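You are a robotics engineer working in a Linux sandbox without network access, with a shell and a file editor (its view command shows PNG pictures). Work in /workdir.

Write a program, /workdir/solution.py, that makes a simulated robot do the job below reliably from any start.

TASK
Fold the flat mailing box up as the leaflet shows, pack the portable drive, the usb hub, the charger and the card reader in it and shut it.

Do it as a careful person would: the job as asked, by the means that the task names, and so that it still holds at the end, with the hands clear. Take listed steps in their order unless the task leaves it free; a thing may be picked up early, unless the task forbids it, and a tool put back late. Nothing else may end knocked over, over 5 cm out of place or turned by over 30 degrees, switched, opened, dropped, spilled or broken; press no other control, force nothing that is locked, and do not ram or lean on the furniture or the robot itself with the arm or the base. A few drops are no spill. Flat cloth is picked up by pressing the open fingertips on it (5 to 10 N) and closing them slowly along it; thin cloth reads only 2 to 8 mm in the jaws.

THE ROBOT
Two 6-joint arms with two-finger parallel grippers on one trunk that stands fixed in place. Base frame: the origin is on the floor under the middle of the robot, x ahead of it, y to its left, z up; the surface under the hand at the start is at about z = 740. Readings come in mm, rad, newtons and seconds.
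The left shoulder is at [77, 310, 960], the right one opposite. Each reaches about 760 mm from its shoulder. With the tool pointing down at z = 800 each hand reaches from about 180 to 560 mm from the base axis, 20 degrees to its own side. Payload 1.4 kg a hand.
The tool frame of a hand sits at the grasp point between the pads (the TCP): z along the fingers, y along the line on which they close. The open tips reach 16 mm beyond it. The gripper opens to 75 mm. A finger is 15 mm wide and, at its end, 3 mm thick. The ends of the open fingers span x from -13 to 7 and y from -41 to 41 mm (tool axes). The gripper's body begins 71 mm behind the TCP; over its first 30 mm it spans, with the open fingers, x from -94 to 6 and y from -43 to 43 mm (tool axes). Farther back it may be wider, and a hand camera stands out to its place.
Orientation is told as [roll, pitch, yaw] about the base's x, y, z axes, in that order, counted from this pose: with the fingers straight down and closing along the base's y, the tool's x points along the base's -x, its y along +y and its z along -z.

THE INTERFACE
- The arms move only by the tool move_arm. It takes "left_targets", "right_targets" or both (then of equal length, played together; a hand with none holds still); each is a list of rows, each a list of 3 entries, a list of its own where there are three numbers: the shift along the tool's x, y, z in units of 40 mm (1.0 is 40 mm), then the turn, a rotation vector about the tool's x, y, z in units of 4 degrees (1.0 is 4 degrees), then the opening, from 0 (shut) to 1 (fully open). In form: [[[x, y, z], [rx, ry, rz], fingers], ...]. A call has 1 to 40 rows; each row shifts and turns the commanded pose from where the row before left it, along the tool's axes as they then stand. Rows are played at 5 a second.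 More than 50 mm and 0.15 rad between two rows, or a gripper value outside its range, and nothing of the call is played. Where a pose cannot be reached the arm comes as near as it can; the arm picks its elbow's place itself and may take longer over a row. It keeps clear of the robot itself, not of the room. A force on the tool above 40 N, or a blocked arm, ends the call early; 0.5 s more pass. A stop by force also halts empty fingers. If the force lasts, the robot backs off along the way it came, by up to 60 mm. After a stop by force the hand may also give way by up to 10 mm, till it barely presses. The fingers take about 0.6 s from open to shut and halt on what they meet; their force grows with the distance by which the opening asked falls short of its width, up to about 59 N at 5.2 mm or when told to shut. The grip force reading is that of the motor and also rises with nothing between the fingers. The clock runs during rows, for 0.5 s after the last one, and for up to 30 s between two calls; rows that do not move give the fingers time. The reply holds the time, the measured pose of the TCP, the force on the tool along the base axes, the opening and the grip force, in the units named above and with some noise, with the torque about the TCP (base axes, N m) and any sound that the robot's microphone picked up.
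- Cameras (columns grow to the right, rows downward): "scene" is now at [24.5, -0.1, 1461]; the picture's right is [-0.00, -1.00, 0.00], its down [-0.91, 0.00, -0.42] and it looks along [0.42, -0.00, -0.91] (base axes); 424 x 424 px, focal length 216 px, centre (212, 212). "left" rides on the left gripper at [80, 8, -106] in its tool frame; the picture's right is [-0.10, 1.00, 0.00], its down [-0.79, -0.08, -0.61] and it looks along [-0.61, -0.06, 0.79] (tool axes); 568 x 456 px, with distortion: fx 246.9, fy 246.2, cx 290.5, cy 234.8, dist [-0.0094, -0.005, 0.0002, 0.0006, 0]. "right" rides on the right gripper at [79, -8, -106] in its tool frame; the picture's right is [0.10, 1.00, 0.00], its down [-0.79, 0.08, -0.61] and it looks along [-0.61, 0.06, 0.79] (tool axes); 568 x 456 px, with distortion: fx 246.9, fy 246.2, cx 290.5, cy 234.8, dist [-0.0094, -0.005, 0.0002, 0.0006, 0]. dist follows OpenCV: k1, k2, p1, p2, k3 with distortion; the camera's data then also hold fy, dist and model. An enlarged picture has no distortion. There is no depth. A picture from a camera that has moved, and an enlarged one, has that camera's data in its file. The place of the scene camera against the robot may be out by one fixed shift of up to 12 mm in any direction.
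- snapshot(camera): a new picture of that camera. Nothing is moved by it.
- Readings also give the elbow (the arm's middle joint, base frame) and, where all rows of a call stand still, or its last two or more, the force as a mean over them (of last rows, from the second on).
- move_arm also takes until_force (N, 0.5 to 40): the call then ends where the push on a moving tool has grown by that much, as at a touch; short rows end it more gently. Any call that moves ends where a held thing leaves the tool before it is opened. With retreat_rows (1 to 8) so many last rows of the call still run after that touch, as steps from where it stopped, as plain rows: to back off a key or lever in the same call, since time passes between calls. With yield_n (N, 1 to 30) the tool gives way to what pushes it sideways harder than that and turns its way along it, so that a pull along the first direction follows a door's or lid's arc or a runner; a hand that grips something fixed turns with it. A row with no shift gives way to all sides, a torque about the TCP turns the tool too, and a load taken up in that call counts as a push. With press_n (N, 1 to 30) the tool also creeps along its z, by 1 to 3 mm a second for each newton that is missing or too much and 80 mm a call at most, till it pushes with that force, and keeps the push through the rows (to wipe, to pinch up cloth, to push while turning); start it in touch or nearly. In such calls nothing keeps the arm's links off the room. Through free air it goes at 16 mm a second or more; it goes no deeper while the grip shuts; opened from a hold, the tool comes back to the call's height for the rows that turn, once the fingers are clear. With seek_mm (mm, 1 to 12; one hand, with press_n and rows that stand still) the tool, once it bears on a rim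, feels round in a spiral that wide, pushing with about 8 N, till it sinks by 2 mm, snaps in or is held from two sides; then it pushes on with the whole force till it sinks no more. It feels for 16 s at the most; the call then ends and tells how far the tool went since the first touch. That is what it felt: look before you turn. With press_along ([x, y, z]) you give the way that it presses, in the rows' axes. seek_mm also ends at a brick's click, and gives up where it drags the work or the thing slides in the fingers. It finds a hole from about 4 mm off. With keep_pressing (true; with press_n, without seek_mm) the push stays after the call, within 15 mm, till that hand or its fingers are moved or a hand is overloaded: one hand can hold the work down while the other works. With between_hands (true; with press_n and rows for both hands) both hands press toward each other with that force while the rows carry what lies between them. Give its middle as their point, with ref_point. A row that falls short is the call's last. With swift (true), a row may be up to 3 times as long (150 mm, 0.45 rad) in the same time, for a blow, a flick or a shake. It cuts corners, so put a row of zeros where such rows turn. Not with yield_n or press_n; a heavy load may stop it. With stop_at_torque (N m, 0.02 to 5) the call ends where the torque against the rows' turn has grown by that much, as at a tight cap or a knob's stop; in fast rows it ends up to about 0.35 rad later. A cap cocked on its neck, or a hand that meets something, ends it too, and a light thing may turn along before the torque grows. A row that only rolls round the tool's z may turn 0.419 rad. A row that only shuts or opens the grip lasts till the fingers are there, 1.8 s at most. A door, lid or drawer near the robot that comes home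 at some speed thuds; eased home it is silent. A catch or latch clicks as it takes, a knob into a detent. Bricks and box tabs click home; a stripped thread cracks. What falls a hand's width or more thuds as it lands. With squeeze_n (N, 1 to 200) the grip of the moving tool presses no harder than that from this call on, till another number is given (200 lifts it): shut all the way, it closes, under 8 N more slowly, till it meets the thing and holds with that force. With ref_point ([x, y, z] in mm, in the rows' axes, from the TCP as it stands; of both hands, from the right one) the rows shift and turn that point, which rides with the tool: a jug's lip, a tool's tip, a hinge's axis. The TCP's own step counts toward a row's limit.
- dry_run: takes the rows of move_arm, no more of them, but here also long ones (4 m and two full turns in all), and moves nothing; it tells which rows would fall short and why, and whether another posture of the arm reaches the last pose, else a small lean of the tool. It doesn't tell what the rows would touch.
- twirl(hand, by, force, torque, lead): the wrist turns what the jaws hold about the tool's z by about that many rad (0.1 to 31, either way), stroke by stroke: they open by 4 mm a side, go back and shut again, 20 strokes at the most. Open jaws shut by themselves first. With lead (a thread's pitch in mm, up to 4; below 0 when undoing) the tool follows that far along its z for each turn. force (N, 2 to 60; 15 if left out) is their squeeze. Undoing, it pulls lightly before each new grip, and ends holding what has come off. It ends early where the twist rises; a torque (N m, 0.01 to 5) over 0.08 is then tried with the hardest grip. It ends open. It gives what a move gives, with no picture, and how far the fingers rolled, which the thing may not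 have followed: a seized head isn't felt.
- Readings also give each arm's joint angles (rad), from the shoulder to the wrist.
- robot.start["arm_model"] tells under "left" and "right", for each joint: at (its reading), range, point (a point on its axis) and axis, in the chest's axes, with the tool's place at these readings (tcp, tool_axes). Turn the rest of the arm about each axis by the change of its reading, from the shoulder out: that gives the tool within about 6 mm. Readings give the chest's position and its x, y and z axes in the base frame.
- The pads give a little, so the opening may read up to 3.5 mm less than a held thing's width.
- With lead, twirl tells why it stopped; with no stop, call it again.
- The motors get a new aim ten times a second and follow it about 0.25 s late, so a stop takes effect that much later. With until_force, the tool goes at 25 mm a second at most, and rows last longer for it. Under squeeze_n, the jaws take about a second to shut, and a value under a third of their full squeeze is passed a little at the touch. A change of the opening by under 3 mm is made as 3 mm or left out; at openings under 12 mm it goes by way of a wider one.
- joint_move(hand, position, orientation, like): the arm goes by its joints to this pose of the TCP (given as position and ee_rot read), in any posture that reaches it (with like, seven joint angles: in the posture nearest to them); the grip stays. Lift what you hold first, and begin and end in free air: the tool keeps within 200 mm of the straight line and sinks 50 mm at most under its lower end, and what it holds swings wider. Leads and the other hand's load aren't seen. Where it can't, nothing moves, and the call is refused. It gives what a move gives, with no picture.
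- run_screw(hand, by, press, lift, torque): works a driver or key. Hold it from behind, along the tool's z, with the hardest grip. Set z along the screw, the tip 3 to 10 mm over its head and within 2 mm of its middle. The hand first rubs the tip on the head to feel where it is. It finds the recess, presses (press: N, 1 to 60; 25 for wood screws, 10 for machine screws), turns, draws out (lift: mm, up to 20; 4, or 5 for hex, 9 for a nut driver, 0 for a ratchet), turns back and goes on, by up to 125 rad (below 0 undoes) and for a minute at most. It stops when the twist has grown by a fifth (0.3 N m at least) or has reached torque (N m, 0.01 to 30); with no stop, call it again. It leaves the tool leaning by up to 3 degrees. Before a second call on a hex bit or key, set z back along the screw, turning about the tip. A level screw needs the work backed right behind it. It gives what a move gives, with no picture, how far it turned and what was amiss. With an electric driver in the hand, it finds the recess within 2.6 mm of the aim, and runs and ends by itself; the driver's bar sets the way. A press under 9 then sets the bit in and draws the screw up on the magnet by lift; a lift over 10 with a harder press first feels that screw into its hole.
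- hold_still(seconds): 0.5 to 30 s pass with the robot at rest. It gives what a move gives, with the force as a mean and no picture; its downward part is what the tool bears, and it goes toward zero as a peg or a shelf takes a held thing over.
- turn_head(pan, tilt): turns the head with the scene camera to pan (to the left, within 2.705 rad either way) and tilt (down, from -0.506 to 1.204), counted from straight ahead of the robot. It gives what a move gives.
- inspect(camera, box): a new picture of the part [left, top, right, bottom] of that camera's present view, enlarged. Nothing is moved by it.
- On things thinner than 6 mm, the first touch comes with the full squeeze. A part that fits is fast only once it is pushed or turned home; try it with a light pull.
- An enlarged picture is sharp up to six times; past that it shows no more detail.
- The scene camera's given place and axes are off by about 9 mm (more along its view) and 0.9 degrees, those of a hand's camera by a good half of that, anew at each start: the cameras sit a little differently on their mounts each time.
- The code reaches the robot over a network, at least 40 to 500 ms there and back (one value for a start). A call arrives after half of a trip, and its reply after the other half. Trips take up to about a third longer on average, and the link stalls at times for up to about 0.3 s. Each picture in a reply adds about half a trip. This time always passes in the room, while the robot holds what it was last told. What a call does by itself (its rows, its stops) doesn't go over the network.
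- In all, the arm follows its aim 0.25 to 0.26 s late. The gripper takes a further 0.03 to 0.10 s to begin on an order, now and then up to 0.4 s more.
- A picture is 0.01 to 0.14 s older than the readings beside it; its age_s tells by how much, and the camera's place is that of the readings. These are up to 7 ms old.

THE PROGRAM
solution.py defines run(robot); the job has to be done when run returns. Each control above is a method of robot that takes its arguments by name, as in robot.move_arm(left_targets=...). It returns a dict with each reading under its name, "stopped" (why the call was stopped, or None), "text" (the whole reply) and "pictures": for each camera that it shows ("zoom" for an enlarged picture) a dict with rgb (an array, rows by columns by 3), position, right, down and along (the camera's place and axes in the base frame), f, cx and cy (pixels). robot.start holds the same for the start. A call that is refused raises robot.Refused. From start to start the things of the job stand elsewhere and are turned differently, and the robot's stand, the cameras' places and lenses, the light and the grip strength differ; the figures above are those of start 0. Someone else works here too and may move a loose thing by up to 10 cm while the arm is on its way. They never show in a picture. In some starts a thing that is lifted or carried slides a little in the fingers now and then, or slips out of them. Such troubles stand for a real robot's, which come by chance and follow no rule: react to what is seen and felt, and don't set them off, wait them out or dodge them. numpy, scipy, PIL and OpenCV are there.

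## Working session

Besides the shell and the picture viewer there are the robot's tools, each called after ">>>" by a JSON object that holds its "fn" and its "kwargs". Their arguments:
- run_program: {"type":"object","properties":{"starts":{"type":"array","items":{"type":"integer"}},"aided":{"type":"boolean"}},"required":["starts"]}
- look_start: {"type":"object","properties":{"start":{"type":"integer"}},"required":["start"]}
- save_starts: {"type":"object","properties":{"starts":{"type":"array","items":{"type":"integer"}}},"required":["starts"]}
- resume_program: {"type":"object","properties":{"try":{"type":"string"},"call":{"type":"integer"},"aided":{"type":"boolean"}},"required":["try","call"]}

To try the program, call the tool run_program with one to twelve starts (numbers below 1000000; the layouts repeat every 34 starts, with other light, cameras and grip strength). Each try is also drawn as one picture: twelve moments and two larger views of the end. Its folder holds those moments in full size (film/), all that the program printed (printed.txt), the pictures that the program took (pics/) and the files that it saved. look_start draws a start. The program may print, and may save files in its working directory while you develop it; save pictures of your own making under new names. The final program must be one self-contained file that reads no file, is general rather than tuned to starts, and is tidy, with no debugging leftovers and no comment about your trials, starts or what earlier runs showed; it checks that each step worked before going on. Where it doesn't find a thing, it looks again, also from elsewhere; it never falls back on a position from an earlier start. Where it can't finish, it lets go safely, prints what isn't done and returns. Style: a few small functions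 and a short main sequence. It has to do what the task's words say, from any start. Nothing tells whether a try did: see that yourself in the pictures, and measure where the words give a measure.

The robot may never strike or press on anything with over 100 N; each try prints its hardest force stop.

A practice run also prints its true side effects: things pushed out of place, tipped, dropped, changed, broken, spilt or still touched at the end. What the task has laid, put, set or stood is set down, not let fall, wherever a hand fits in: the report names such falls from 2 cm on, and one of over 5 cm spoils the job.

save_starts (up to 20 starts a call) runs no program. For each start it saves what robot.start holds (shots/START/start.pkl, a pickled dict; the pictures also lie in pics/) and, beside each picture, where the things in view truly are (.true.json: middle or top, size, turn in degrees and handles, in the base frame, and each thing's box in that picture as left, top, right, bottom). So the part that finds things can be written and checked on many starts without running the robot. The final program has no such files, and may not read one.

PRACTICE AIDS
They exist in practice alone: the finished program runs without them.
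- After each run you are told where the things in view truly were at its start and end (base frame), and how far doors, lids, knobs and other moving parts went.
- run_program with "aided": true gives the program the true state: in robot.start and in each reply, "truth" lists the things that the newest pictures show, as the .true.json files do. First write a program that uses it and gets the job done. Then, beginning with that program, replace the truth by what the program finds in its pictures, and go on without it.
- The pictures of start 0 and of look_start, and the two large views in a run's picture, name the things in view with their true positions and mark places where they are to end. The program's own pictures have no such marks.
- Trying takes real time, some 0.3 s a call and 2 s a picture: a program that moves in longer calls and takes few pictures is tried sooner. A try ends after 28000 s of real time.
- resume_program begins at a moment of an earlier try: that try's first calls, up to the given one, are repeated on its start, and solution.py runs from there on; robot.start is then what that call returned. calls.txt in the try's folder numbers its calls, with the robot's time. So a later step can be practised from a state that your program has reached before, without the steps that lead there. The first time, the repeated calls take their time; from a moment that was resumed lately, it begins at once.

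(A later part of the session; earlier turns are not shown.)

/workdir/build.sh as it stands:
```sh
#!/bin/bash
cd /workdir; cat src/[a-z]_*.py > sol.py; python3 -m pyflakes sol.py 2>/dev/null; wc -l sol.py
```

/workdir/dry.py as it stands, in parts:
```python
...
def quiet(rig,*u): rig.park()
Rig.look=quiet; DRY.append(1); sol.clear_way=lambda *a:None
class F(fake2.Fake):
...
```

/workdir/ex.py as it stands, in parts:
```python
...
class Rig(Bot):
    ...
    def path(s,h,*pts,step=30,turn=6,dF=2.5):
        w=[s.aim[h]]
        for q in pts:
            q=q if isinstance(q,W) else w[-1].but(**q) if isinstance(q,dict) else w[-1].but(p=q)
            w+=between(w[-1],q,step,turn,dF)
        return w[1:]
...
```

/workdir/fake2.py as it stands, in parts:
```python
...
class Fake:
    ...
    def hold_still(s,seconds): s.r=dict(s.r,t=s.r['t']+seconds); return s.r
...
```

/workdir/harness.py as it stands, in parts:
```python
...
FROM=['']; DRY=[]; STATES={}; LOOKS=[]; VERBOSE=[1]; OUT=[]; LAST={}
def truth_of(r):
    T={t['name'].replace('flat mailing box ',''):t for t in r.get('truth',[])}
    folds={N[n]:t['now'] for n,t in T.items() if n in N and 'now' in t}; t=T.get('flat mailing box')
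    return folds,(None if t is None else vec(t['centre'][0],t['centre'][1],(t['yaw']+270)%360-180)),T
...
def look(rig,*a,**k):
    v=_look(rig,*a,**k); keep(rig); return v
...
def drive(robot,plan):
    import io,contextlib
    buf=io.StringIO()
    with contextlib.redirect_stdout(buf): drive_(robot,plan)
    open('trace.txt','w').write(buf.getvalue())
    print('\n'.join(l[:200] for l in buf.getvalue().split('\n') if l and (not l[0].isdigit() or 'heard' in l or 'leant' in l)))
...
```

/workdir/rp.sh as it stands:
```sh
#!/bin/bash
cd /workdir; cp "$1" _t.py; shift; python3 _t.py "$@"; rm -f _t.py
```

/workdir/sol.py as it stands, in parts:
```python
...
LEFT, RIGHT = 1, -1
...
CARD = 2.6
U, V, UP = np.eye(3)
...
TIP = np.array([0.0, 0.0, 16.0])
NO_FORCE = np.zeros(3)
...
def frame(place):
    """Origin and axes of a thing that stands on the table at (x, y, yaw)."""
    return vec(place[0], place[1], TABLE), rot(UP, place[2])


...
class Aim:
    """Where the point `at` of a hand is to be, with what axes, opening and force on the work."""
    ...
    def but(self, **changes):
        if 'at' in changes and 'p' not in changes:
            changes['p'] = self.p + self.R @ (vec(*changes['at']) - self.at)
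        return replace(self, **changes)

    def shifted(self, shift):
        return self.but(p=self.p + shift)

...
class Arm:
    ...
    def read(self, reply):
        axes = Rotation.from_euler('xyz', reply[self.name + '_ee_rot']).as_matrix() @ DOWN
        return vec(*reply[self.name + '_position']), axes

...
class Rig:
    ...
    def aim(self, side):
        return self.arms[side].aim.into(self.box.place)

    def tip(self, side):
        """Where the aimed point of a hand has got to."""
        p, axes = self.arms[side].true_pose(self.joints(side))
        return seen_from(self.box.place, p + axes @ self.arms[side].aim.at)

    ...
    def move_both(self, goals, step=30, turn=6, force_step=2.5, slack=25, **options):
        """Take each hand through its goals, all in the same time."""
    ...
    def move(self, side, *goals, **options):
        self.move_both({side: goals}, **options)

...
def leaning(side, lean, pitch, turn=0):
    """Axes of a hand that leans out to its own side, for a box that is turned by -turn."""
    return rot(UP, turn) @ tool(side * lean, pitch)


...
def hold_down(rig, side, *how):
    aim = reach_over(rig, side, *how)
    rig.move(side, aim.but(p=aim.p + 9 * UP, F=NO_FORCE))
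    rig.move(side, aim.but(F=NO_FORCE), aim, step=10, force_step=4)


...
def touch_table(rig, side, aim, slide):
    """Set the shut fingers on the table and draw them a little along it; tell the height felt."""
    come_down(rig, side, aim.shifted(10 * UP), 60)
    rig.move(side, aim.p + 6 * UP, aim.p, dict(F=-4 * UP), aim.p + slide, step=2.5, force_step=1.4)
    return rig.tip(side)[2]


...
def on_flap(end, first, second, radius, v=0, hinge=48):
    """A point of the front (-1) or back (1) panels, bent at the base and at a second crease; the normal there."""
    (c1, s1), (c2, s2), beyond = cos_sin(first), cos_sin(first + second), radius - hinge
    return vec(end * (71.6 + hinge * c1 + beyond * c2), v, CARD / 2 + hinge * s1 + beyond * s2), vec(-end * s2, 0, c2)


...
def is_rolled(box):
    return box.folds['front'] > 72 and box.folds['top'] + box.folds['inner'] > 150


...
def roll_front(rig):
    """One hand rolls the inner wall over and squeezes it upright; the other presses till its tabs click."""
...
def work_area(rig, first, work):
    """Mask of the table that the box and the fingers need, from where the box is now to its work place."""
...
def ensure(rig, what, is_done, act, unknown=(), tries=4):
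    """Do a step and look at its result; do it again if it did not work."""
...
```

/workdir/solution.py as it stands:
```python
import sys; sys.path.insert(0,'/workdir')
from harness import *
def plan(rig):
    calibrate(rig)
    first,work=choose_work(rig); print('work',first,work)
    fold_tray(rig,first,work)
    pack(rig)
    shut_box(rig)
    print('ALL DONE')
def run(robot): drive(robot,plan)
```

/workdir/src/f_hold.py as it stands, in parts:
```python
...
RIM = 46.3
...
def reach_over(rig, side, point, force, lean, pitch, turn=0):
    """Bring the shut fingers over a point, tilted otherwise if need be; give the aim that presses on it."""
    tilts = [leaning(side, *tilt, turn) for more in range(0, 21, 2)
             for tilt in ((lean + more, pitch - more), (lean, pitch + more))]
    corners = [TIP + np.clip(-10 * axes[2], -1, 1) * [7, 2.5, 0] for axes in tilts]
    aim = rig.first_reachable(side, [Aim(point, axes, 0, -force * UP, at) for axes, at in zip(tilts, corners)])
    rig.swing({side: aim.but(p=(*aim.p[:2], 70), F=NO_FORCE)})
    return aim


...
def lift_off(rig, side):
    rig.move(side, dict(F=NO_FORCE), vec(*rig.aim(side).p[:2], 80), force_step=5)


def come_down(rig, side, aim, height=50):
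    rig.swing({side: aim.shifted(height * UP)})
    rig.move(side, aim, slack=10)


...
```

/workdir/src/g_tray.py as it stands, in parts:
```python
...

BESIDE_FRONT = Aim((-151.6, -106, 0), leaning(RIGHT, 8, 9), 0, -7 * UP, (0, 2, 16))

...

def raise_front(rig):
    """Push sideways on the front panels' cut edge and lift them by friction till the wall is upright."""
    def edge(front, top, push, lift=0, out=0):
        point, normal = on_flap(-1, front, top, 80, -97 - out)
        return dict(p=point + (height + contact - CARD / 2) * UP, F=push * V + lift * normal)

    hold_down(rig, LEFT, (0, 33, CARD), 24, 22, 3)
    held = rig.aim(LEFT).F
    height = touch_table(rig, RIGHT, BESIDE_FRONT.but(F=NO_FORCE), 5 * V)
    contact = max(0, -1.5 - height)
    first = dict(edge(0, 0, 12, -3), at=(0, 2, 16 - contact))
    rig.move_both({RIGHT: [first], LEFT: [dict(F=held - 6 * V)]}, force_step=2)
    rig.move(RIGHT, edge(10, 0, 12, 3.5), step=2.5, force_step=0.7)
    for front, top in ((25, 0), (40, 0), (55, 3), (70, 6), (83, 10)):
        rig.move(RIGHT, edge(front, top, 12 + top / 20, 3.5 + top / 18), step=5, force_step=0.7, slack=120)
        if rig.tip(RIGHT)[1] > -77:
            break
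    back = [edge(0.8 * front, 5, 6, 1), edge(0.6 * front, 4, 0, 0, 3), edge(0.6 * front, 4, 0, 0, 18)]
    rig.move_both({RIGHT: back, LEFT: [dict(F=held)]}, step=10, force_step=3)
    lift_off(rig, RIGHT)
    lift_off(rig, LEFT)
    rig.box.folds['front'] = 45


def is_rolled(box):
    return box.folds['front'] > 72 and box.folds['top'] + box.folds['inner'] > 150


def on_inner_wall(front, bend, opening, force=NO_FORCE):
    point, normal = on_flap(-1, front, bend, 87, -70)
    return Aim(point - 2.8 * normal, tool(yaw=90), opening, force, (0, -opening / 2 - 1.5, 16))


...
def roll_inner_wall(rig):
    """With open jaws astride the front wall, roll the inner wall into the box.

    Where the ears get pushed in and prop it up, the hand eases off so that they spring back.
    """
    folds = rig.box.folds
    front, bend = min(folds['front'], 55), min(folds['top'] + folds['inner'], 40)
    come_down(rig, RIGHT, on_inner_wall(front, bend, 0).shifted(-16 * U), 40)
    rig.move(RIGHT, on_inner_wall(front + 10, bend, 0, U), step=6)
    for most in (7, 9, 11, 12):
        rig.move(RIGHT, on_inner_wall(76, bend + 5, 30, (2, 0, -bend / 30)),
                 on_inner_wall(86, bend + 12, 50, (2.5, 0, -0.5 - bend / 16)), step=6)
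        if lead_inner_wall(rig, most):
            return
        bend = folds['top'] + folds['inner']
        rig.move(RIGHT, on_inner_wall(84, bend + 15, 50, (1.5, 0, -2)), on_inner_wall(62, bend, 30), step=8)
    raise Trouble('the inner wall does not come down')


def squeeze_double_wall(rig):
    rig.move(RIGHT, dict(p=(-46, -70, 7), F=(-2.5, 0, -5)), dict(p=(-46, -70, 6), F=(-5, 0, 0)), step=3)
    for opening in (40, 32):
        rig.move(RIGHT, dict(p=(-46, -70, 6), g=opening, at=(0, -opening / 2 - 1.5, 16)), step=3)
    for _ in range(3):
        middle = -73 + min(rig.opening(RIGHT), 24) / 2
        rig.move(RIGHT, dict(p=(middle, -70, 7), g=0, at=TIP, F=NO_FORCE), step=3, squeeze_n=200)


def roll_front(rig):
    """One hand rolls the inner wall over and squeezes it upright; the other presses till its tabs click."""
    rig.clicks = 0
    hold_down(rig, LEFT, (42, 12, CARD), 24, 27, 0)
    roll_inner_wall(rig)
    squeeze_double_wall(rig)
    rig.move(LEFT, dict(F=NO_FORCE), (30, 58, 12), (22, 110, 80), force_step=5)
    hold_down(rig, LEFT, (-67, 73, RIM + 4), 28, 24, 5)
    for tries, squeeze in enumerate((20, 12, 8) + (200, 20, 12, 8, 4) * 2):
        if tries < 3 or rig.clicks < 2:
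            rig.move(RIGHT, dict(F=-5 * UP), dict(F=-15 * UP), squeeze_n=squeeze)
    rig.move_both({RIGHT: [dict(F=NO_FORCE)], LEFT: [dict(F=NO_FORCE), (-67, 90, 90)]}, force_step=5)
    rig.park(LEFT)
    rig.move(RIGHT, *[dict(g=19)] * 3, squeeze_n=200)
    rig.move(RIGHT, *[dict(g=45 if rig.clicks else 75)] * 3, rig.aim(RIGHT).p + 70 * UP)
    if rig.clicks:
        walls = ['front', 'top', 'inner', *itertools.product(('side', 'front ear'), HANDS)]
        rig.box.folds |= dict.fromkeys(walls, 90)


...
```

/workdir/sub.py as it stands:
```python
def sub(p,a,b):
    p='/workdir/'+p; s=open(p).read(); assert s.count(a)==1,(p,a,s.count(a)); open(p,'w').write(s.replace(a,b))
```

```bash
cd /workdir && for r in runs/07[79]_start* runs/08[34]_start*; do [ -f $r/trace.txt ] && { echo "== $r"; grep -B1 -A2 -E "raise_front.* l\[.*" $r/trace.txt | grep -E "touch_table|raise_front" | grep -v "^--" | awk '/touch_table/{n=0} {if(n<4) print; n++}' | cut -c1-150; }; done 2>/dev/null | head -120
```

```text
== runs/077_start1
238 touch_table:971 r[-151 -105 -1] lag[0 4 1] F[-1 -1 5]  
239 raise_front:1149 r[-153 -89 0] lag[1 -8 -2] F[-1 -10 1] l[-4 35 -1] lag[4 -2 4] F[0 7 26]  
240 raise_front:1150 r[-155 -82 17] lag[5 -15 -5] F[-1 -8 -4] FW=12 WT=2 @378,34,-6 
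241 raise_front:1152 r[-148 -81 37] lag[4 -16 -5] F[-3 -8 -4] FW=28 IW=2 
== runs/077_start3
== runs/077_start5
390 touch_table:971 r[-150 -106 -3] lag[-1 5 3] F[-2 -2 2]  
391 raise_front:1149 r[-153 -87 0] lag[1 -10 -1] F[-3 -9 3] l[-4 36 -2] lag[4 -3 5] F[0 7 25]  
392 raise_front:1150 r[-154 -83 18] lag[3 -14 -5] F[-3 -7 -4] FW=13 WT=2 @369,-41,-2 
393 raise_front:1152 r[-147 -80 38] lag[3 -17 -5] F[-2 -8 -3] FW=30 @368,-40,-3 
== runs/077_start9
273 touch_table:971 r[-156 -108 -2] lag[5 7 2] F[-1 -1 1]  
274 raise_front:1149 r[-155 -90 1] lag[4 -7 -2] F[-3 -11 1] l[-1 35 -1] lag[1 -2 3] F[0 8 25]  
275 raise_front:1150 r[-156 -84 20] lag[5 -13 -8] F[-2 -8 -3] FW=13 WT=3 @378,24,-4 
276 raise_front:1152 r[-149 -82 39] lag[5 -15 -7] F[-2 -8 -3] FW=27 IW=2 
== runs/079_start2
413 raise_front:1151 r[-152 -103 -4] lag[0 0 0] F[-1 -2 1] l[-6 36 -2] lag[0 0 0] F[0 2 26]   right hand out of reach, approached as far as the arm ca
427 raise_front:1151 r[-144 -97 -4] lag[0 0 0] F[-1 -1 0] l[-8 35 -1] lag[0 0 0] F[2 2 24]   right hand out of reach, approached as far as the arm can
440 raise_front:1151 r[-144 -96 -4] lag[0 0 0] F[0 -2 2] l[-7 34 -1] lag[0 0 0] F[0 2 25]   right hand out of reach, approached as far as the arm can:
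451 touch_table:975 r[-152 -101 -5] lag[0 0 5] F[0 -1 1]  
452 raise_front:1151 r[-150 -83 -1] lag[-1 -14 -1] F[-3 -9 1] l[-3 37 -1] lag[3 -4 4] F[0 7 26] @340,16,-7 
453 raise_front:1152 r[-152 -77 17] lag[2 -20 -5] F[-3 -8 -4] FW=14 WT=2 @338,18,-9 
== runs/079_start3
== runs/079_start5
256 touch_table:975 r[-152 -103 -5] lag[0 2 5] F[-1 0 1]  
257 raise_front:1151 r[-154 -89 0] lag[2 -8 -2] F[-2 -9 3] l[-5 36 -2] lag[5 -3 5] F[1 5 25]  
258 raise_front:1152 r[-156 -83 18] lag[5 -14 -6] F[-2 -7 -4] LS=82 FW=13 WT=2 @368,-35,-2 
259 raise_front:1154 r[-148 -82 38] lag[4 -15 -6] F[-3 -7 -2] FW=29 
== runs/079_start7
264 raise_front:1151 r[-148 -96 -1] lag[0 0 0] F[-1 -1 1] l[-5 35 0] lag[0 0 0] F[0 3 26]   right hand out of reach, approached as far as the arm can:
278 raise_front:1151 r[-148 -96 -3] lag[0 0 0] F[-1 -1 1] l[-9 37 1] lag[0 0 0] F[1 4 26]   right hand out of reach, approached as far as the arm can:
291 raise_front:1151 r[-145 -96 -3] lag[0 0 0] F[0 -3 0] l[-7 33 2] lag[0 0 0] F[0 5 27]   right hand out of reach, approached as far as the arm can: 
== runs/083_start2
== runs/083_start3
== runs/083_start5
== runs/083_start7
== runs/084_start2
302 touch_table:981 r[-151 -107 0] lag[-1 6 0] F[0 -3 7]  
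303 raise_front:1166 r[-147 -91 1] lag[-4 -6 -1] F[-1 -12 5] l[-2 35 -2] lag[2 -2 5] F[0 3 25]  
304 raise_front:1167 r[-153 -84 18] lag[2 -13 -4] F[-1 -8 -2] FW=10 WT=3 @395,-61,7 
305 raise_front:1169 r[-124 -49 50] lag[-20 -48 -16] F[0 0 -1] WT=1 FW=-0 
316 touch_table:981 r[-152 -106 0] lag[0 5 0] F[0 -3 7]  
317 raise_front:1166 r[-148 -91 1] lag[-3 -6 -1] F[-1 -10 4] l[-3 35 -2] lag[3 -2 5] F[0 5 25]  
318 raise_front:1167 r[-153 -83 18] lag[2 -14 -4] F[-2 -7 -3] FW=11 WT=3 @392,-60,4 
319 raise_front:1169 r[-120 -49 50] lag[-24 -48 -16] F[0 0 -2] WT=0 FW=0 
338 touch_table:981 r[-152 -107 0] lag[1 6 0] F[-2 -3 7]  
339 raise_front:1166 r[-149 -90 1] lag[-2 -7 -1] F[0 -10 5] l[-2 35 -2] lag[2 -2 5] F[1 6 25]  
340 raise_front:1167 r[-153 -84 17] lag[2 -13 -4] F[-2 -7 -3] FW=11 WT=2 @393,-63,7 
341 raise_front:1169 r[-146 -84 37] lag[2 -13 -4] F[-4 -8 -3] FW=24 IW=4 WT=5 
353 touch_table:981 r[-153 -107 0] lag[1 6 0] F[-1 -2 6]  
354 raise_front:1166 r[-150 -92 1] lag[-2 -5 -1] F[-2 -11 4] l[-2 35 -2] lag[2 -2 5] F[1 5 25]  
355 raise_front:1167 r[-153 -84 18] lag[2 -13 -4] F[-2 -8 -2] FW=27 IW=-1 @389,-61,3 
356 raise_front:1169 r[-141 -83 36] lag[-3 -14 -2] F[-3 -8 -4] FW=45 
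== runs/084_start3
274 touch_table:981 r[-153 -107 0] lag[1 6 0] F[2 -3 9]  
275 raise_front:1166 r[-149 -90 0] lag[-2 -7 0] F[0 -11 5] l[1 39 -3] lag[-1 -6 6] F[1 5 25]  
276 raise_front:1167 r[-155 -82 18] lag[4 -15 -4] F[-1 -8 -3] FW=10 IW=2 WT=3 @355,-8,22 
277 raise_front:1169 r[-129 -48 47] lag[-16 -49 -13] F[1 0 -1] WT=1 FW=-0 
288 touch_table:981 r[-153 -108 0] lag[1 7 0] F[0 -3 7]  
289 raise_front:1166 r[-149 -91 0] lag[-3 -6 0] F[-1 -11 3] l[-2 40 -3] lag[2 -7 6] F[0 5 26]  
290 raise_front:1167 r[-152 -84 17] lag[2 -13 -3] F[-2 -7 -4] FW=11 @352,-9,20 
291 raise_front:1169 r[-125 -51 49] lag[-20 -46 -15] F[1 0 0] FW=2 
310 touch_table:981 r[-153 -106 0] lag[2 5 0] F[1 -4 10]  
311 raise_front:1166 r[-150 -90 0] lag[-1 -7 0] F[0 -11 5] l[-3 39 -3] lag[3 -6 6] F[0 5 25]  
312 raise_front:1167 r[-153 -83 18] lag[3 -14 -4] F[-1 -9 -3] FW=15 IW=-0 @355,-11,22 
313 raise_front:1169 r[-147 -82 35] lag[3 -15 -1] F[-3 -8 -3] FW=28 IW=2 WT=3 
== runs/084_start5
280 touch_table:981 r[-155 -106 1] lag[3 5 -1] F[0 -2 6]  
281 raise_front:1166 r[-155 -88 2] lag[3 -9 -1] F[-2 -9 1] l[-5 35 -2] lag[5 -2 5] F[0 4 25]  
282 raise_front:1167 r[-156 -83 22] lag[6 -14 -6] F[-1 -8 -3] FW=12 IW=2 WT=4 @386,-39,-2 
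283 raise_front:1169 r[-117 -40 58] lag[-27 -57 -23] F[0 0 -1] WT=1 FW=-0 
294 touch_table:981 r[-154 -106 2] lag[2 5 -2] F[0 -3 6]  
295 raise_front:1166 r[-153 -89 3] lag[1 -8 -1] F[-2 -9 -1] l[-6 36 -2] lag[6 -3 5] F[0 5 27] @385,-38,-3 
296 raise_front:1167 r[-154 -83 22] lag[4 -14 -6] F[-3 -7 -4] FW=14 WT=3 @383,-36,-4 
297 raise_front:1169 r[-112 -38 61] lag[-32 -59 -26] F[1 0 -1] WT=0 FW=3 
308 touch_table:981 r[-153 -105 -2] lag[1 4 2] F[-1 -3 3]  
309 raise_front:1166 r[-155 -89 -1] lag[3 -8 -1] F[-2 -10 2] l[-6 37 -2] lag[6 -4 5] F[0 6 26] @382,-35,-5 
310 raise_front:1167 r[-155 -83 21] lag[5 -14 -8] F[-2 -8 -3] FW=19 IW=-0 @380,-33,-6 
311 raise_front:1169 r[-147 -81 39] lag[3 -16 -7] F[-2 -7 -4] FW=35 WT=3 @379,-32,-7 
== runs/084_start7
307 touch_table:981 r[-153 -107 -2] lag[1 6 2] F[0 -3 9]  
308 raise_front:1166 r[-151 -90 -1] lag[-1 -7 0] F[-1 -11 4] l[-5 37 -1] lag[5 -4 3] F[0 7 25]  
309 raise_front:1167 r[-153 -87 15] lag[2 -10 -3] F[-1 -9 -2] FW=9 WT=2 @396,-73,13 
310 raise_front:1169 r[-134 -49 46] lag[-10 -48 -14] F[-1 0 -1] FW=0 
321 touch_table:981 r[-152 -107 -2] lag[0 6 2] F[0 -2 8]  
322 raise_front:1166 r[-150 -90 -1] lag[-2 -7 0] F[0 -13 6] l[-5 37 0] lag[5 -4 3] F[0 6 27]  
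323 raise_front:1167 r[-157 -97 0] lag[0 0 0] F[-1 1 -1] @395,-73,11  stopped in row 4 (left hand): the force on the tool passed its limit at 40 N (th
335 touch_table:981 r[-154 -106 -1] lag[2 5 1] F[-1 -3 5]  
336 raise_front:1166 r[-150 -90 -1] lag[-2 -7 0] F[-2 -11 2] l[-1 37 0] lag[1 -4 3] F[0 8 27]  
337 raise_front:1167 r[-151 -85 16] lag[1 -12 -4] F[-1 -8 -4] FW=12 @393,-70,9 
338 raise_front:1169 r[-145 -85 35] lag[1 -12 -3] F[-3 -7 -3] FW=25 IW=3 WT=4 
```

```bash
cd /workdir && sed -n 266,269p runs/084_start3/calls.txt; cat > tmp/exp_front.py <<'EOF'
import sys; sys.path.insert(0,'/workdir')
from harness import *
import harness
FROM[0]='084_start'
def show(rig,tag,z0):
    f,p,T=truth_of(rig.reply); t=rig.tip(RIGHT); a,b,c=(np.radians(f.get(k,np.nan)) for k in('front','top','inner'))
    r=-t[0]-71.6; r=np.hypot(r,t[2]); h=45*np.sin(a)+6.7*np.sin(a+b)+(r-51.7)*np.sin(a+b+c)
    F=frame(rig.box.place)[1].T@rig.reply['right_wrist_force']
    print(f"{tag} t{rig.reply['t']:.1f} tip{t} FW{np.degrees(a):.1f} {np.degrees(b):.1f} {np.degrees(c):.1f} slip{t[2]-z0-h:.1f} F{F} box{p}")
def trial(rig,hold=(0,33),hp=3,side=6,push=12,pitch=9,lean=8,radius=80,wait=False,step=2.5,fs=0.7,pre=0):
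    def edge(front, top, push, lift=0, out=0):
        point, normal = on_flap(-1, front, top, radius, -97 - out)
        return dict(p=point + (height + contact - CARD / 2) * UP, F=push * V + lift * normal)
    finger=Aim((-71.6-radius,-106,0),leaning(RIGHT,lean,pitch),0,at=(0,2,16))
    hold_down(rig, LEFT, (*hold, CARD), 24, 22, hp)
    held = rig.aim(LEFT).F
    height = touch_table(rig, RIGHT, finger, 5 * V); contact=0
    rig.move_both({RIGHT: [edge(0,0,push+pre,-3)], LEFT: [dict(F=held - side * V)]}, force_step=2); show(rig,'push',height)
    if pre: rig.move(RIGHT,edge(0,0,push,-3)); show(rig,'eased',height)
    rig.move(RIGHT, edge(0, 0, push, 1), step=step, force_step=fs); show(rig,'unload',height)
    rig.move(RIGHT, edge(3, 0, push, 3), step=step, force_step=fs); show(rig,'3',height)
    rig.move(RIGHT, edge(10, 0, push, 3.5), step=step, force_step=fs); show(rig,'10',height)
    if wait:
        for _ in range(3): rig.reply=rig.robot.hold_still(seconds=2); show(rig,'wait',height)
    for front in (17,25,40):
        rig.move(RIGHT, edge(front, 0, push, 3.5), step=5, force_step=fs, slack=120); show(rig,f'a{front}',height)
def plan(rig):
    trial(rig,**ARGS)
def run(robot): drive(robot,plan)
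EOF
(cat tmp/exp_front.py; echo "ARGS=dict(wait=True)") > solution.py
```

```text
266 454.9 s move_arm
267 458.5 s move_arm
268 458.6 s inspect
269 462.7 s move_arm
```

>>> {"fn": "resume_program", "kwargs": {"try": "084_start3", "call": 268, "aided": true}}

```text
start 3: the program ran to its end; ended at 479 s after 10 calls; force stops 0; side effects: parcel is still touched; picture: runs/085_start3/film.png
truly, at the start (base frame, mm): flat mailing box middle [348.0, 3.0, 741.0], turned -66.0 degrees; portable drive middle [285.0, 271.0, 748.0], turned -176.0 degrees; flat mailing box inside top [350.0, 4.0, 743.0], turned -66.0 degrees; usb hub middle [583.0, 273.0, 749.0], turned -127.0 degrees; charger middle [342.0, -235.0, 750.0], turned 131.0 degrees; card reader middle [574.0, -212.0, 748.0], turned 97.0 degrees; flat mailing box left back ear middle [383.0, 154.0, 741.0], turned to 0.0 degrees (shut 90.0, open 0.0); flat mailing box right front ear middle [311.0, -150.0, 741.0], turned to -0.0 degrees (shut 90.0, open 0.0); flat mailing box right side middle [399.0, -110.0, 741.0], turned to 0.0 degrees (shut 90.0, open 0.0); flat mailing box left side middle [297.0, 116.0, 741.0], turned to 0.0 degrees (shut 90.0, open 0.0); flat mailing box left lid wing middle [472.0, 183.0, 741.0], turned to 0.0 degrees (shut 90.0, open 0.0); flat mailing box back wall middle [434.0, 41.0, 741.0], turned to -0.0 degrees (shut 90.0, open 0.0); flat mailing box right back ear middle [484.0, -72.0, 741.0], turned to 0.0 degrees (shut 90.0, open 0.0); flat mailing box front wall middle [262.0, -36.0, 741.0], turned to -0.0 degrees (shut 90.0, open 0.0); flat mailing box wall top middle [239.0, -46.0, 741.0], turned to -0.0 degrees (shut 90.0, open 0.0); flat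 mailing box left front ear middle [209.0, 77.0, 741.0], turned to -0.0 degrees (shut 90.0, open 0.0)
truly, at the end (base frame, mm): flat mailing box middle [355.0, -8.0, 741.0], turned -68.0 degrees; portable drive middle [285.0, 271.0, 748.0], turned -176.0 degrees; flat mailing box inside top [356.0, -7.0, 743.0], turned -68.0 degrees; usb hub middle [583.0, 273.0, 749.0], turned -127.0 degrees; charger middle [342.0, -235.0, 750.0], turned 131.0 degrees; card reader middle [574.0, -212.0, 748.0], turned 97.0 degrees; flat mailing box left side middle [316.0, 89.0, 764.0], turned to 81.5 degrees (shut 90.0, open 0.0); flat mailing box right front ear middle [317.0, -109.0, 770.0], turned to 80.7 degrees (shut 90.0, open 0.0); flat mailing box left back ear middle [388.0, 91.0, 767.0], turned to 91.7 degrees (shut 90.0, open 0.0); flat mailing box left front ear middle [259.0, 36.0, 768.0], turned to 80.9 degrees (shut 90.0, open 0.0); flat mailing box inner wall middle [219.0, -62.0, 742.0], turned to 1.2 degrees (shut 90.0, open 0.0); flat mailing box wall top middle [243.0, -53.0, 742.0], turned to 1.0 degrees (shut 90.0, open 0.0); flat mailing box front wall middle [267.0, -43.0, 741.0], turned to -0.0 degrees (shut 90.0, open 0.0); flat mailing box back wall middle [442.0, 27.0, 741.0], turned to 0.1 degrees (shut 90.0, open 0.0); flat mailing box right back ear middle [448.0, -60.0, 770.0], turned to 91.6 degrees (shut 90.0, open 0.0); flat mailing box right side middle [394.0, -108.0, 763.0], turned to 75.4 degrees (shut 90.0, open 0.0)
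truly, parts that move: flat mailing box left back ear turns from 90 (shut) to 0 (open) degrees: 0 at the start, -43.8 to 172 on the way, 91.7 at the end; flat mailing box right front ear turns from 90 (shut) to 0 (open) degrees: -0 at the start, -30.6 to 155.7 on the way, 80.7 at the end; flat mailing box right side turns from 90 (shut) to 0 (open) degrees: 0 at the start, 0 to 148.2 on the way, 75.4 at the end; flat mailing box left side turns from 90 (shut) to 0 (open) degrees: 0 at the start, 0 to 151.9 on the way, 81.5 at the end; flat mailing box left lid wing turns from 90 (shut) to 0 (open) degrees: 0 at the start, 0 to 0.3 on the way, 0.3 at the end; flat mailing box back wall turns from 90 (shut) to 0 (open) degrees: -0 at the start, -0.1 to 0.1 on the way, 0.1 at the end; flat mailing box right back ear turns from 90 (shut) to 0 (open) degrees: 0 at the start, -30.6 to 172 on the way, 91.6 at the end; flat mailing box front wall turns from 90 (shut) to 0 (open) degrees: -0 at the start, -0 to 5.1 on the way, -0 at the end
state from /workdir/runs/084_start3/rigs.pkl 458.5
push t474.0 tip[-151.   -87.2    0.3] FW-0.0 -0.0 0.0 slip0.4 F[-1.7 -8.2  2.7] box[358.  -9.  24.]
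unload t475.9 tip[-154.4  -83.6    1.8] FW0.4 0.0 0.1 slip1.1 F[-1.6 -8.2 -0.1] box[356.  -8.  23.]
ENDED Trouble('the right hand is not where it should be') [('plan', 28), ('trial', 22), ('move', 669), ('move_both', 666)]
end t=478 calls=10 real=28 cpu=2
```

```bash
cd /workdir && sed -i 's/step=step, force_step=fs)/step=step, force_step=fs, slack=120)/' tmp/exp_front.py && (cat tmp/exp_front.py; echo "ARGS=dict(wait=True,lean=1)") > solution.py
```

```text
(no output)
```

>>> {"fn": "resume_program", "kwargs": {"try": "084_start3", "call": 268, "aided": true}}

```text
start 3: the program ran to its end; ended at 491 s after 16 calls; force stops 0; side effects: parcel is still touched; picture: runs/086_start3/film.png
truly, at the start (base frame, mm): flat mailing box middle [348.0, 3.0, 741.0], turned -66.0 degrees; portable drive middle [285.0, 271.0, 748.0], turned -176.0 degrees; flat mailing box inside top [350.0, 4.0, 743.0], turned -66.0 degrees; usb hub middle [583.0, 273.0, 749.0], turned -127.0 degrees; charger middle [342.0, -235.0, 750.0], turned 131.0 degrees; card reader middle [574.0, -212.0, 748.0], turned 97.0 degrees; flat mailing box left back ear middle [383.0, 154.0, 741.0], turned to 0.0 degrees (shut 90.0, open 0.0); flat mailing box right front ear middle [311.0, -150.0, 741.0], turned to -0.0 degrees (shut 90.0, open 0.0); flat mailing box right side middle [399.0, -110.0, 741.0], turned to 0.0 degrees (shut 90.0, open 0.0); flat mailing box left side middle [297.0, 116.0, 741.0], turned to 0.0 degrees (shut 90.0, open 0.0); flat mailing box left lid wing middle [472.0, 183.0, 741.0], turned to 0.0 degrees (shut 90.0, open 0.0); flat mailing box back wall middle [434.0, 41.0, 741.0], turned to -0.0 degrees (shut 90.0, open 0.0); flat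 mailing box right back ear middle [484.0, -72.0, 741.0], turned to 0.0 degrees (shut 90.0, open 0.0); flat mailing box front wall middle [262.0, -36.0, 741.0], turned to -0.0 degrees (shut 90.0, open 0.0); flat mailing box wall top middle [239.0, -46.0, 741.0], turned to -0.0 degrees (shut 90.0, open 0.0); flat mailing box left front ear middle [209.0, 77.0, 741.0], turned to -0.0 degrees (shut 90.0, open 0.0)
truly, at the end (base frame, mm): flat mailing box middle [355.0, -8.0, 741.0], turned -68.0 degrees; portable drive middle [285.0, 271.0, 748.0], turned -176.0 degrees; flat mailing box inside top [356.0, -7.0, 743.0], turned -68.0 degrees; usb hub middle [583.0, 273.0, 749.0], turned -127.0 degrees; charger middle [342.0, -235.0, 750.0], turned 131.0 degrees; card reader middle [574.0, -212.0, 748.0], turned 97.0 degrees; flat mailing box right front ear middle [316.0, -108.0, 769.0], turned to 80.8 degrees (shut 90.0, open 0.0); flat mailing box left side middle [316.0, 89.0, 764.0], turned to 81.4 degrees (shut 90.0, open 0.0); flat mailing box left back ear middle [388.0, 91.0, 767.0], turned to 91.6 degrees (shut 90.0, open 0.0); flat mailing box left front ear middle [259.0, 36.0, 768.0], turned to 80.9 degrees (shut 90.0, open 0.0); flat mailing box front wall middle [267.0, -43.0, 742.0], turned to 0.2 degrees (shut 90.0, open 0.0); flat mailing box wall top middle [243.0, -53.0, 742.0], turned to 0.8 degrees (shut 90.0, open 0.0); flat mailing box back wall middle [442.0, 27.0, 741.0], turned to 0.1 degrees (shut 90.0, open 0.0); flat mailing box inner wall middle [219.0, -62.0, 743.0], turned to 1.0 degrees (shut 90.0, open 0.0); flat mailing box right side middle [394.0, -107.0, 764.0], turned to 78.1 degrees (shut 90.0, open 0.0); flat mailing box right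 back ear middle [447.0, -58.0, 769.0], turned to 91.6 degrees (shut 90.0, open 0.0)
truly, parts that move: flat mailing box left back ear turns from 90 (shut) to 0 (open) degrees: 0 at the start, 0 to 91.7 on the way, 91.6 at the end; flat mailing box right front ear turns from 90 (shut) to 0 (open) degrees: -0 at the start, -0 to 81.3 on the way, 80.8 at the end; flat mailing box right side turns from 90 (shut) to 0 (open) degrees: 0 at the start, 0 to 78.2 on the way, 78.1 at the end; flat mailing box left side turns from 90 (shut) to 0 (open) degrees: 0 at the start, 0 to 81.6 on the way, 81.4 at the end; flat mailing box left lid wing turns from 90 (shut) to 0 (open) degrees: 0 at the start, 0 to 0 on the way, 0 at the end; flat mailing box back wall turns from 90 (shut) to 0 (open) degrees: -0 at the start, -0 to 0.1 on the way, 0.1 at the end; flat mailing box right back ear turns from 90 (shut) to 0 (open) degrees: 0 at the start, 0 to 91.6 on the way, 91.6 at the end; flat mailing box front wall turns from 90 (shut) to 0 (open) degrees: -0 at the start, -0 to 11.3 on the way, 0.2 at the end
state from /workdir/runs/084_start3/rigs.pkl 458.5
push t474.3 tip[-151.6  -88.4   -0.3] FW0.0 0.0 0.1 slip-0.4 F[ -2.5 -10.1   3.3] box[358.  -9.  24.]
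unload t476.4 tip[-154.4  -84.9    1.4] FW0.7 0.0 0.1 slip0.3 F[-2.3 -8.6 -0.2] box[356.  -9.  23.]
wait t481.6 tip[-154.3  -82.    18.4] FW11.1 3.0 1.6 slip-0.8 F[-1.5 -7.3 -2.8] box[355.  -8.  22.]
wait t484.2 tip[-154.3  -81.5   18.6] FW11.2 3.1 1.8 slip-1.0 F[-2.3 -7.8 -2.3] box[355.  -8.  22.]
wait t486.8 tip[-154.4  -81.1   18.8] FW11.3 3.2 1.9 slip-1.1 F[-1.4 -6.9 -1.5] box[355.  -8.  22.]
a17 t487.9 tip[-132.   -49.8   35.9] FW0.2 0.8 1.0 slip34.9 F[-1.4  0.1  0.9] box[355.  -8.  22.]
a25 t489.1 tip[-123.7  -46.8   44.7] FW0.2 0.8 1.0 slip43.8 F[ 0.1  0.  -1. ] box[355.  -8.  22.]
a40 t490.7 tip[-105.9  -44.8   63.6] FW0.2 0.8 1.0 slip62.6 F[-0.4 -0.4 -1.4] box[355.  -8.  22.]
end t=491 calls=16 real=43 cpu=2
```

```bash
cd /workdir && sed -i "s/show(rig,'3',/show(rig,'a3',/; s/show(rig,'10',/show(rig,'a10',/" tmp/exp_front.py && (cat tmp/exp_front.py; echo "ARGS=dict(lean=4,hold=(-30,30),hp=12,side=10,push=16,radius=85)") > solution.py
```

```text
(no output)
```

>>> {"fn": "resume_program", "kwargs": {"try": "084_start3", "call": 268, "aided": true}}

```text
start 3: the program ran to its end; ended at 483 s after 13 calls; force stops 0; side effects: parcel is still touched; parcel inner is still touched; parcel left back ear is still touched; picture: runs/087_start3/film.png
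truly, at the start (base frame, mm): flat mailing box middle [348.0, 3.0, 741.0], turned -66.0 degrees; portable drive middle [285.0, 271.0, 748.0], turned -176.0 degrees; flat mailing box inside top [350.0, 4.0, 743.0], turned -66.0 degrees; usb hub middle [583.0, 273.0, 749.0], turned -127.0 degrees; charger middle [342.0, -235.0, 750.0], turned 131.0 degrees; card reader middle [574.0, -212.0, 748.0], turned 97.0 degrees; flat mailing box left back ear middle [383.0, 154.0, 741.0], turned to 0.0 degrees (shut 90.0, open 0.0); flat mailing box right front ear middle [311.0, -150.0, 741.0], turned to -0.0 degrees (shut 90.0, open 0.0); flat mailing box right side middle [399.0, -110.0, 741.0], turned to 0.0 degrees (shut 90.0, open 0.0); flat mailing box left side middle [297.0, 116.0, 741.0], turned to 0.0 degrees (shut 90.0, open 0.0); flat mailing box left lid wing middle [472.0, 183.0, 741.0], turned to 0.0 degrees (shut 90.0, open 0.0); flat mailing box back wall middle [434.0, 41.0, 741.0], turned to -0.0 degrees (shut 90.0, open 0.0); flat mailing box right back ear middle [484.0, -72.0, 741.0], turned to 0.0 degrees (shut 90.0, open 0.0); flat mailing box front wall middle [262.0, -36.0, 741.0], turned to -0.0 degrees (shut 90.0, open 0.0); flat mailing box wall top middle [239.0, -46.0, 741.0], turned to -0.0 degrees (shut 90.0, open 0.0); flat mailing box left front ear middle [209.0, 77.0, 741.0], turned to -0.0 degrees (shut 90.0, open 0.0)
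truly, at the end (base frame, mm): flat mailing box middle [355.0, -5.0, 741.0], turned -68.0 degrees; portable drive middle [285.0, 271.0, 748.0], turned -176.0 degrees; flat mailing box inside top [357.0, -5.0, 743.0], turned -68.0 degrees; usb hub middle [583.0, 273.0, 749.0], turned -127.0 degrees; charger middle [342.0, -235.0, 750.0], turned 131.0 degrees; card reader middle [574.0, -212.0, 748.0], turned 97.0 degrees; flat mailing box left front ear middle [261.0, 36.0, 765.0], turned to 84.1 degrees (shut 90.0, open 0.0); flat mailing box front wall middle [273.0, -39.0, 756.0], turned to 40.6 degrees (shut 90.0, open 0.0); flat mailing box right front ear middle [318.0, -107.0, 770.0], turned to 80.7 degrees (shut 90.0, open 0.0); flat mailing box left side middle [316.0, 89.0, 764.0], turned to 88.1 degrees (shut 90.0, open 0.0); flat mailing box wall top middle [255.0, -47.0, 773.0], turned to 6.8 degrees (shut 90.0, open 0.0); flat mailing box inner wall middle [241.0, -53.0, 793.0], turned to 4.9 degrees (shut 90.0, open 0.0); flat mailing box left back ear middle [388.0, 91.0, 765.0], turned to 91.6 degrees (shut 90.0, open 0.0); flat mailing box back wall middle [442.0, 31.0, 741.0], turned to 0.1 degrees (shut 90.0, open 0.0); flat mailing box right side middle [396.0, -104.0, 763.0], turned to 75.4 degrees (shut 90.0, open 0.0); flat mailing box right back ear middle [449.0, -56.0, 770.0], turned to 91.6 degrees (shut 90.0, open 0.0)
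truly, parts that move: flat mailing box left back ear turns from 90 (shut) to 0 (open) degrees: 0 at the start, 0 to 91.7 on the way, 91.6 at the end; flat mailing box right front ear turns from 90 (shut) to 0 (open) degrees: -0 at the start, -0 to 80.7 on the way, 80.7 at the end; flat mailing box right side turns from 90 (shut) to 0 (open) degrees: 0 at the start, 0 to 75.4 on the way, 75.4 at the end; flat mailing box left side turns from 90 (shut) to 0 (open) degrees: 0 at the start, 0 to 90 on the way, 88.1 at the end; flat mailing box left lid wing turns from 90 (shut) to 0 (open) degrees: 0 at the start, 0 to 0 on the way, 0 at the end; flat mailing box back wall turns from 90 (shut) to 0 (open) degrees: -0 at the start, -0 to 0.1 on the way, 0.1 at the end; flat mailing box right back ear turns from 90 (shut) to 0 (open) degrees: 0 at the start, 0 to 91.6 on the way, 91.6 at the end; flat mailing box front wall turns from 90 (shut) to 0 (open) degrees: -0 at the start, -0 to 40.6 on the way, 40.6 at the end
state from /workdir/runs/084_start3/rigs.pkl 458.5
push t474.6 tip[-154.2  -84.3   -0.2] FW0.0 -0.1 0.1 slip0.0 F[ -1.7 -12.7   4.2] box[357.  -6.  25.]
unload t476.4 tip[-156.4  -81.8    1.1] FW0.4 -0.0 0.0 slip0.7 F[ -2.  -11.7  -0.2] box[356.  -6.  23.]
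a3 t477.7 tip[-156.7  -80.4    8.2] FW5.0 -0.0 -0.2 slip1.1 F[ -1.  -11.1  -2. ] box[356.  -6.  23.]
a10 t479.3 tip[-155.2  -80.1   19.1] FW10.9 2.5 1.2 slip0.6 F[ -0.9 -10.5  -3.6] box[356.  -6.  23.]
a17 t480.5 tip[-152.7  -80.3   27.9] FW16.0 4.4 2.7 slip-0.0 F[ -2.2 -10.8  -3.5] box[356.  -6.  23.]
a25 t481.7 tip[-148.3  -80.2   37.5] FW23.4 4.5 2.9 slip-0.5 F[ -3.1 -10.7  -2.9] box[355.  -5.  23.]
a40 t483.3 tip[-131.8  -79.4   59.7] FW40.6 6.8 4.9 slip-0.5 F[ -1.2 -11.2  -2. ] box[355.  -5.  22.]
end t=483 calls=13 real=33 cpu=1
```

```bash
cd /workdir && cat > tmp/ed.py <<'EOF'
from sub import sub
s=open('src/g_tray.py').read()
a=s.index("def raise_front(rig):"); b=s.index("def is_rolled")
s=s[:a]+'''def raise_front(rig):
    """Push sideways on the front panels' cut edge and lift them by friction till the wall is upright."""
    def edge(front, top, push, lift=0, out=0):
        point, normal = on_flap(-1, front, top, 84, -97 - out)
        return dict(p=point + (height + contact - CARD / 2) * UP, F=push * V + lift * normal)

    hold_down(rig, LEFT, (-25, 30, CARD), 24, 22, 5)
    held = rig.aim(LEFT).F
    height = touch_table(rig, RIGHT, BESIDE_FRONT.but(F=NO_FORCE), 5 * V)
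    contact = max(0, -1.5 - height)
    first = dict(edge(0, 0, 16, -3), at=(0, 2, 16 - contact))
    rig.move_both({RIGHT: [first], LEFT: [dict(F=held - 10 * V)]}, force_step=2, slack=120)
    rig.move(RIGHT, edge(0, 0, 16, 1), edge(3, 0, 16, 3), edge(10, 0, 16, 3.5), step=2.5, force_step=0.7, slack=120)
    for front, top in ((25, 0), (40, 0), (55, 3), (70, 6), (83, 10)):
        rig.move(RIGHT, edge(front, top, 16 - top / 5, 3.5 + top / 18), step=5, force_step=0.7, slack=120)
        if rig.tip(RIGHT)[1] > -66:
            break
    back = [edge(0.8 * front, 5, 6, 1), edge(0.6 * front, 4, 0, 0, 3), edge(0.6 * front, 4, 0, 0, 18)]
    rig.move_both({RIGHT: back, LEFT: [dict(F=held)]}, step=10, force_step=3)
    lift_off(rig, RIGHT)
    lift_off(rig, LEFT)
    rig.box.folds['front'] = 45


'''+s[b:]
s=s.replace("Aim((-151.6, -106, 0), leaning(RIGHT, 8, 9)","Aim((-155.6, -106, 0), leaning(RIGHT, 4, 9)")
open('src/g_tray.py','w').write(s)
sub('src/g_tray.py','''    front, bend = min(folds['front'], 55), min(folds['top'] + folds['inner'], 40)
    come_down(rig, RIGHT, on_inner_wall(front, bend, 0).shifted(-16 * U), 40)
    rig.move(RIGHT, on_inner_wall(front + 10, bend, 0, U), step=6)
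    for most in (7, 9, 11, 12):
        rig.move(RIGHT, on_inner_wall(76, bend + 5, 30, (2, 0, -bend / 30)),
                 on_inner_wall(86, bend + 12, 50, (2.5, 0, -0.5 - bend / 16)), step=6)
''','''    front, bend = min(folds['front'], 62), folds['top'] + folds['inner']
    opening, off = (50, 12 * UP) if bend > 70 else (0, -16 * U)
    come_down(rig, RIGHT, on_inner_wall(front, bend, opening).shifted(off), 40)
    rig.move(RIGHT, on_inner_wall(front + 10, bend, opening, (1, 0, -opening / 25)), step=6)
    for most in (7, 9, 11, 12):
        rig.move(RIGHT, on_inner_wall(76, bend + 5, max(opening, 30), (2, 0, -bend / 30)),
                 on_inner_wall(86, bend + 12, 50, (2.5, 0, -0.5 - min(bend / 16, 4))), step=6)
''')
sub('src/g_tray.py','''        rig.move(RIGHT, dict(p=(middle, -70, 7), g=0, at=TIP, F=NO_FORCE), step=3, squeeze_n=200)
''','''        rig.move(RIGHT, dict(p=(middle, -70, 7), g=0, at=TIP, F=NO_FORCE), step=3, squeeze_n=200)
    rig.box.folds |= dict(top=52, inner=62)
''')
sub('src/g_tray.py','''    hold_down(rig, LEFT, (-67, 73, RIM + 4), 28, 24, 5)
''','''    hold_down(rig, LEFT, (-67, 77, RIM + 4), 28, 28, 5)
''')
sub('src/g_tray.py','(30, 58, 12), (22, 110, 80), force_step=5)','(30, 58, 12), (22, 115, 80), force_step=5)')
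sub('src/f_hold.py','aim.but(p=(*aim.p[:2], 70), F=NO_FORCE)','aim.but(p=(*aim.p[:2], 64), F=NO_FORCE)')
sub('dry.py','''sol.clear_way=lambda *a:None''','''sol.clear_way=lambda rig,first,work:work_area(rig,first,work)''')
EOF
./rp.sh tmp/ed.py && ./build.sh && python3 dry.py 351,25,0 391,-50,0 351,-100,0 | grep -E "^[^0-9]|GAP" | cut -c1-150 | awk '{k=$2; if(k!=p) print; p=k}'
```

```text
1739 sol.py
-- [351.  25.   0.]
141 roll_front:1243 l[22 115 80] lag[0 0 0] F[0 0 0] o3.0  GAP15
-- [391. -50.   0.]
141 roll_front:1243 l[22 115 80] lag[0 0 0] F[0 0 0] o3.0  GAP15
-- [ 351. -100.    0.]
141 roll_front:1243 l[22 115 80] lag[0 0 0] F[0 0 0] o3.0  GAP16
```

```bash
cd /workdir && cat > solution.py <<'EOF'
import sys; sys.path.insert(0,'/workdir')
from harness import *
FROM[0]='084_start3'
def plan(rig):
    rig.box.folds|=dict(top=52,inner=62); rig.look('front')
    ensure(rig, 'rolling the inner wall over', lambda: is_rolled(rig.box), lambda: roll_front(rig), ['front'],tries=2)
def run(robot): drive(robot,plan)
EOF
```

```text
(no output)
```

>>> {"fn": "resume_program", "kwargs": {"try": "084_start3", "call": 391, "aided": true}}

```text
start 3: the program ran to its end; ended at 716 s after 29 calls; force stops 0; side effects: none; picture: runs/088_start3/film.png
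truly, at the start (base frame, mm): flat mailing box middle [348.0, 3.0, 741.0], turned -66.0 degrees; portable drive middle [285.0, 271.0, 748.0], turned -176.0 degrees; flat mailing box inside top [350.0, 4.0, 743.0], turned -66.0 degrees; usb hub middle [583.0, 273.0, 749.0], turned -127.0 degrees; charger middle [342.0, -235.0, 750.0], turned 131.0 degrees; card reader middle [574.0, -212.0, 748.0], turned 97.0 degrees; flat mailing box left back ear middle [383.0, 154.0, 741.0], turned to 0.0 degrees (shut 90.0, open 0.0); flat mailing box right front ear middle [311.0, -150.0, 741.0], turned to -0.0 degrees (shut 90.0, open 0.0); flat mailing box right side middle [399.0, -110.0, 741.0], turned to 0.0 degrees (shut 90.0, open 0.0); flat mailing box left side middle [297.0, 116.0, 741.0], turned to 0.0 degrees (shut 90.0, open 0.0); flat mailing box left lid wing middle [472.0, 183.0, 741.0], turned to 0.0 degrees (shut 90.0, open 0.0); flat mailing box back wall middle [434.0, 41.0, 741.0], turned to -0.0 degrees (shut 90.0, open 0.0); flat mailing box right back ear middle [484.0, -72.0, 741.0], turned to 0.0 degrees (shut 90.0, open 0.0); flat mailing box front wall middle [262.0, -36.0, 741.0], turned to -0.0 degrees (shut 90.0, open 0.0); flat mailing box wall top middle [239.0, -46.0, 741.0], turned to -0.0 degrees (shut 90.0, open 0.0); flat mailing box left front ear middle [209.0, 77.0, 741.0], turned to -0.0 degrees (shut 90.0, open 0.0)
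truly, at the end (base frame, mm): flat mailing box middle [344.0, 35.0, 742.0], turned -89.0 degrees; portable drive middle [285.0, 271.0, 748.0], turned -176.0 degrees; flat mailing box inside top [345.0, 35.0, 743.0], turned -89.0 degrees; usb hub middle [583.0, 273.0, 749.0], turned -127.0 degrees; charger middle [342.0, -235.0, 750.0], turned 131.0 degrees; card reader middle [574.0, -212.0, 748.0], turned 97.0 degrees; air bulb middle [245.0, 485.0, 784.0], turned -90.0 degrees; key brush middle [245.0, 545.0, 781.0], turned -90.0 degrees; purple cloth middle [446.0, 396.0, 760.0], its own corners [[392.0, 322.0, 742.0], [460.0, 369.0, 741.0], [571.0, 391.0, 741.0], [341.0, 477.0, 741.0]], 31% lying open; lens pen middle [245.0, 605.0, 773.0], turned -90.0 degrees; flat mailing box left side middle [342.0, 137.0, 764.0], turned to 89.0 degrees (shut 90.0, open 0.0); flat mailing box left front ear middle [274.0, 107.0, 765.0], turned to 89.6 degrees (shut 90.0, open 0.0); supply tester middle [170.0, -660.0, 751.0], turned -176.0 degrees; flat mailing box left back ear middle [410.0, 113.0, 764.0], turned to 90.8 degrees (shut 90.0, open 0.0); flat mailing box right side middle [346.0, -67.0, 764.0], turned to 89.0 degrees (shut 90.0, open 0.0); flat mailing box wall top middle [275.0, 34.0, 787.0], turned to 84.9 degrees (shut 90.0, open 0.0)
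truly, parts that move: flat mailing box left back ear turns from 90 (shut) to 0 (open) degrees: 0 at the start, 0 to 91.7 on the way, 90.8 at the end; flat mailing box right front ear turns from 90 (shut) to 0 (open) degrees: -0 at the start, -0 to 145.3 on the way, 89.6 at the end; flat mailing box right side turns from 90 (shut) to 0 (open) degrees: 0 at the start, 0 to 90 on the way, 89 at the end; flat mailing box left side turns from 90 (shut) to 0 (open) degrees: 0 at the start, 0 to 90 on the way, 89 at the end; flat mailing box left lid wing turns from 90 (shut) to 0 (open) degrees: 0 at the start, 0 to 0.3 on the way, 0.3 at the end; flat mailing box back wall turns from 90 (shut) to 0 (open) degrees: -0 at the start, -0.7 to 0.3 on the way, -0 at the end; flat mailing box right back ear turns from 90 (shut) to 0 (open) degrees: 0 at the start, 0 to 91.6 on the way, 91.2 at the end; flat mailing box front wall turns from 90 (shut) to 0 (open) degrees: -0 at the start, -0 to 104.2 on the way, 89.4 at the end
state from /workdir/runs/084_start3/rigs.pkl 665.9
21 roll_front:1247 r[-73 -69 3] lag[4 -1 4] F[1 1 10] o9.0 IW=100 WT=81  heard: click, click
end t=716 calls=29 real=71 cpu=3
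```

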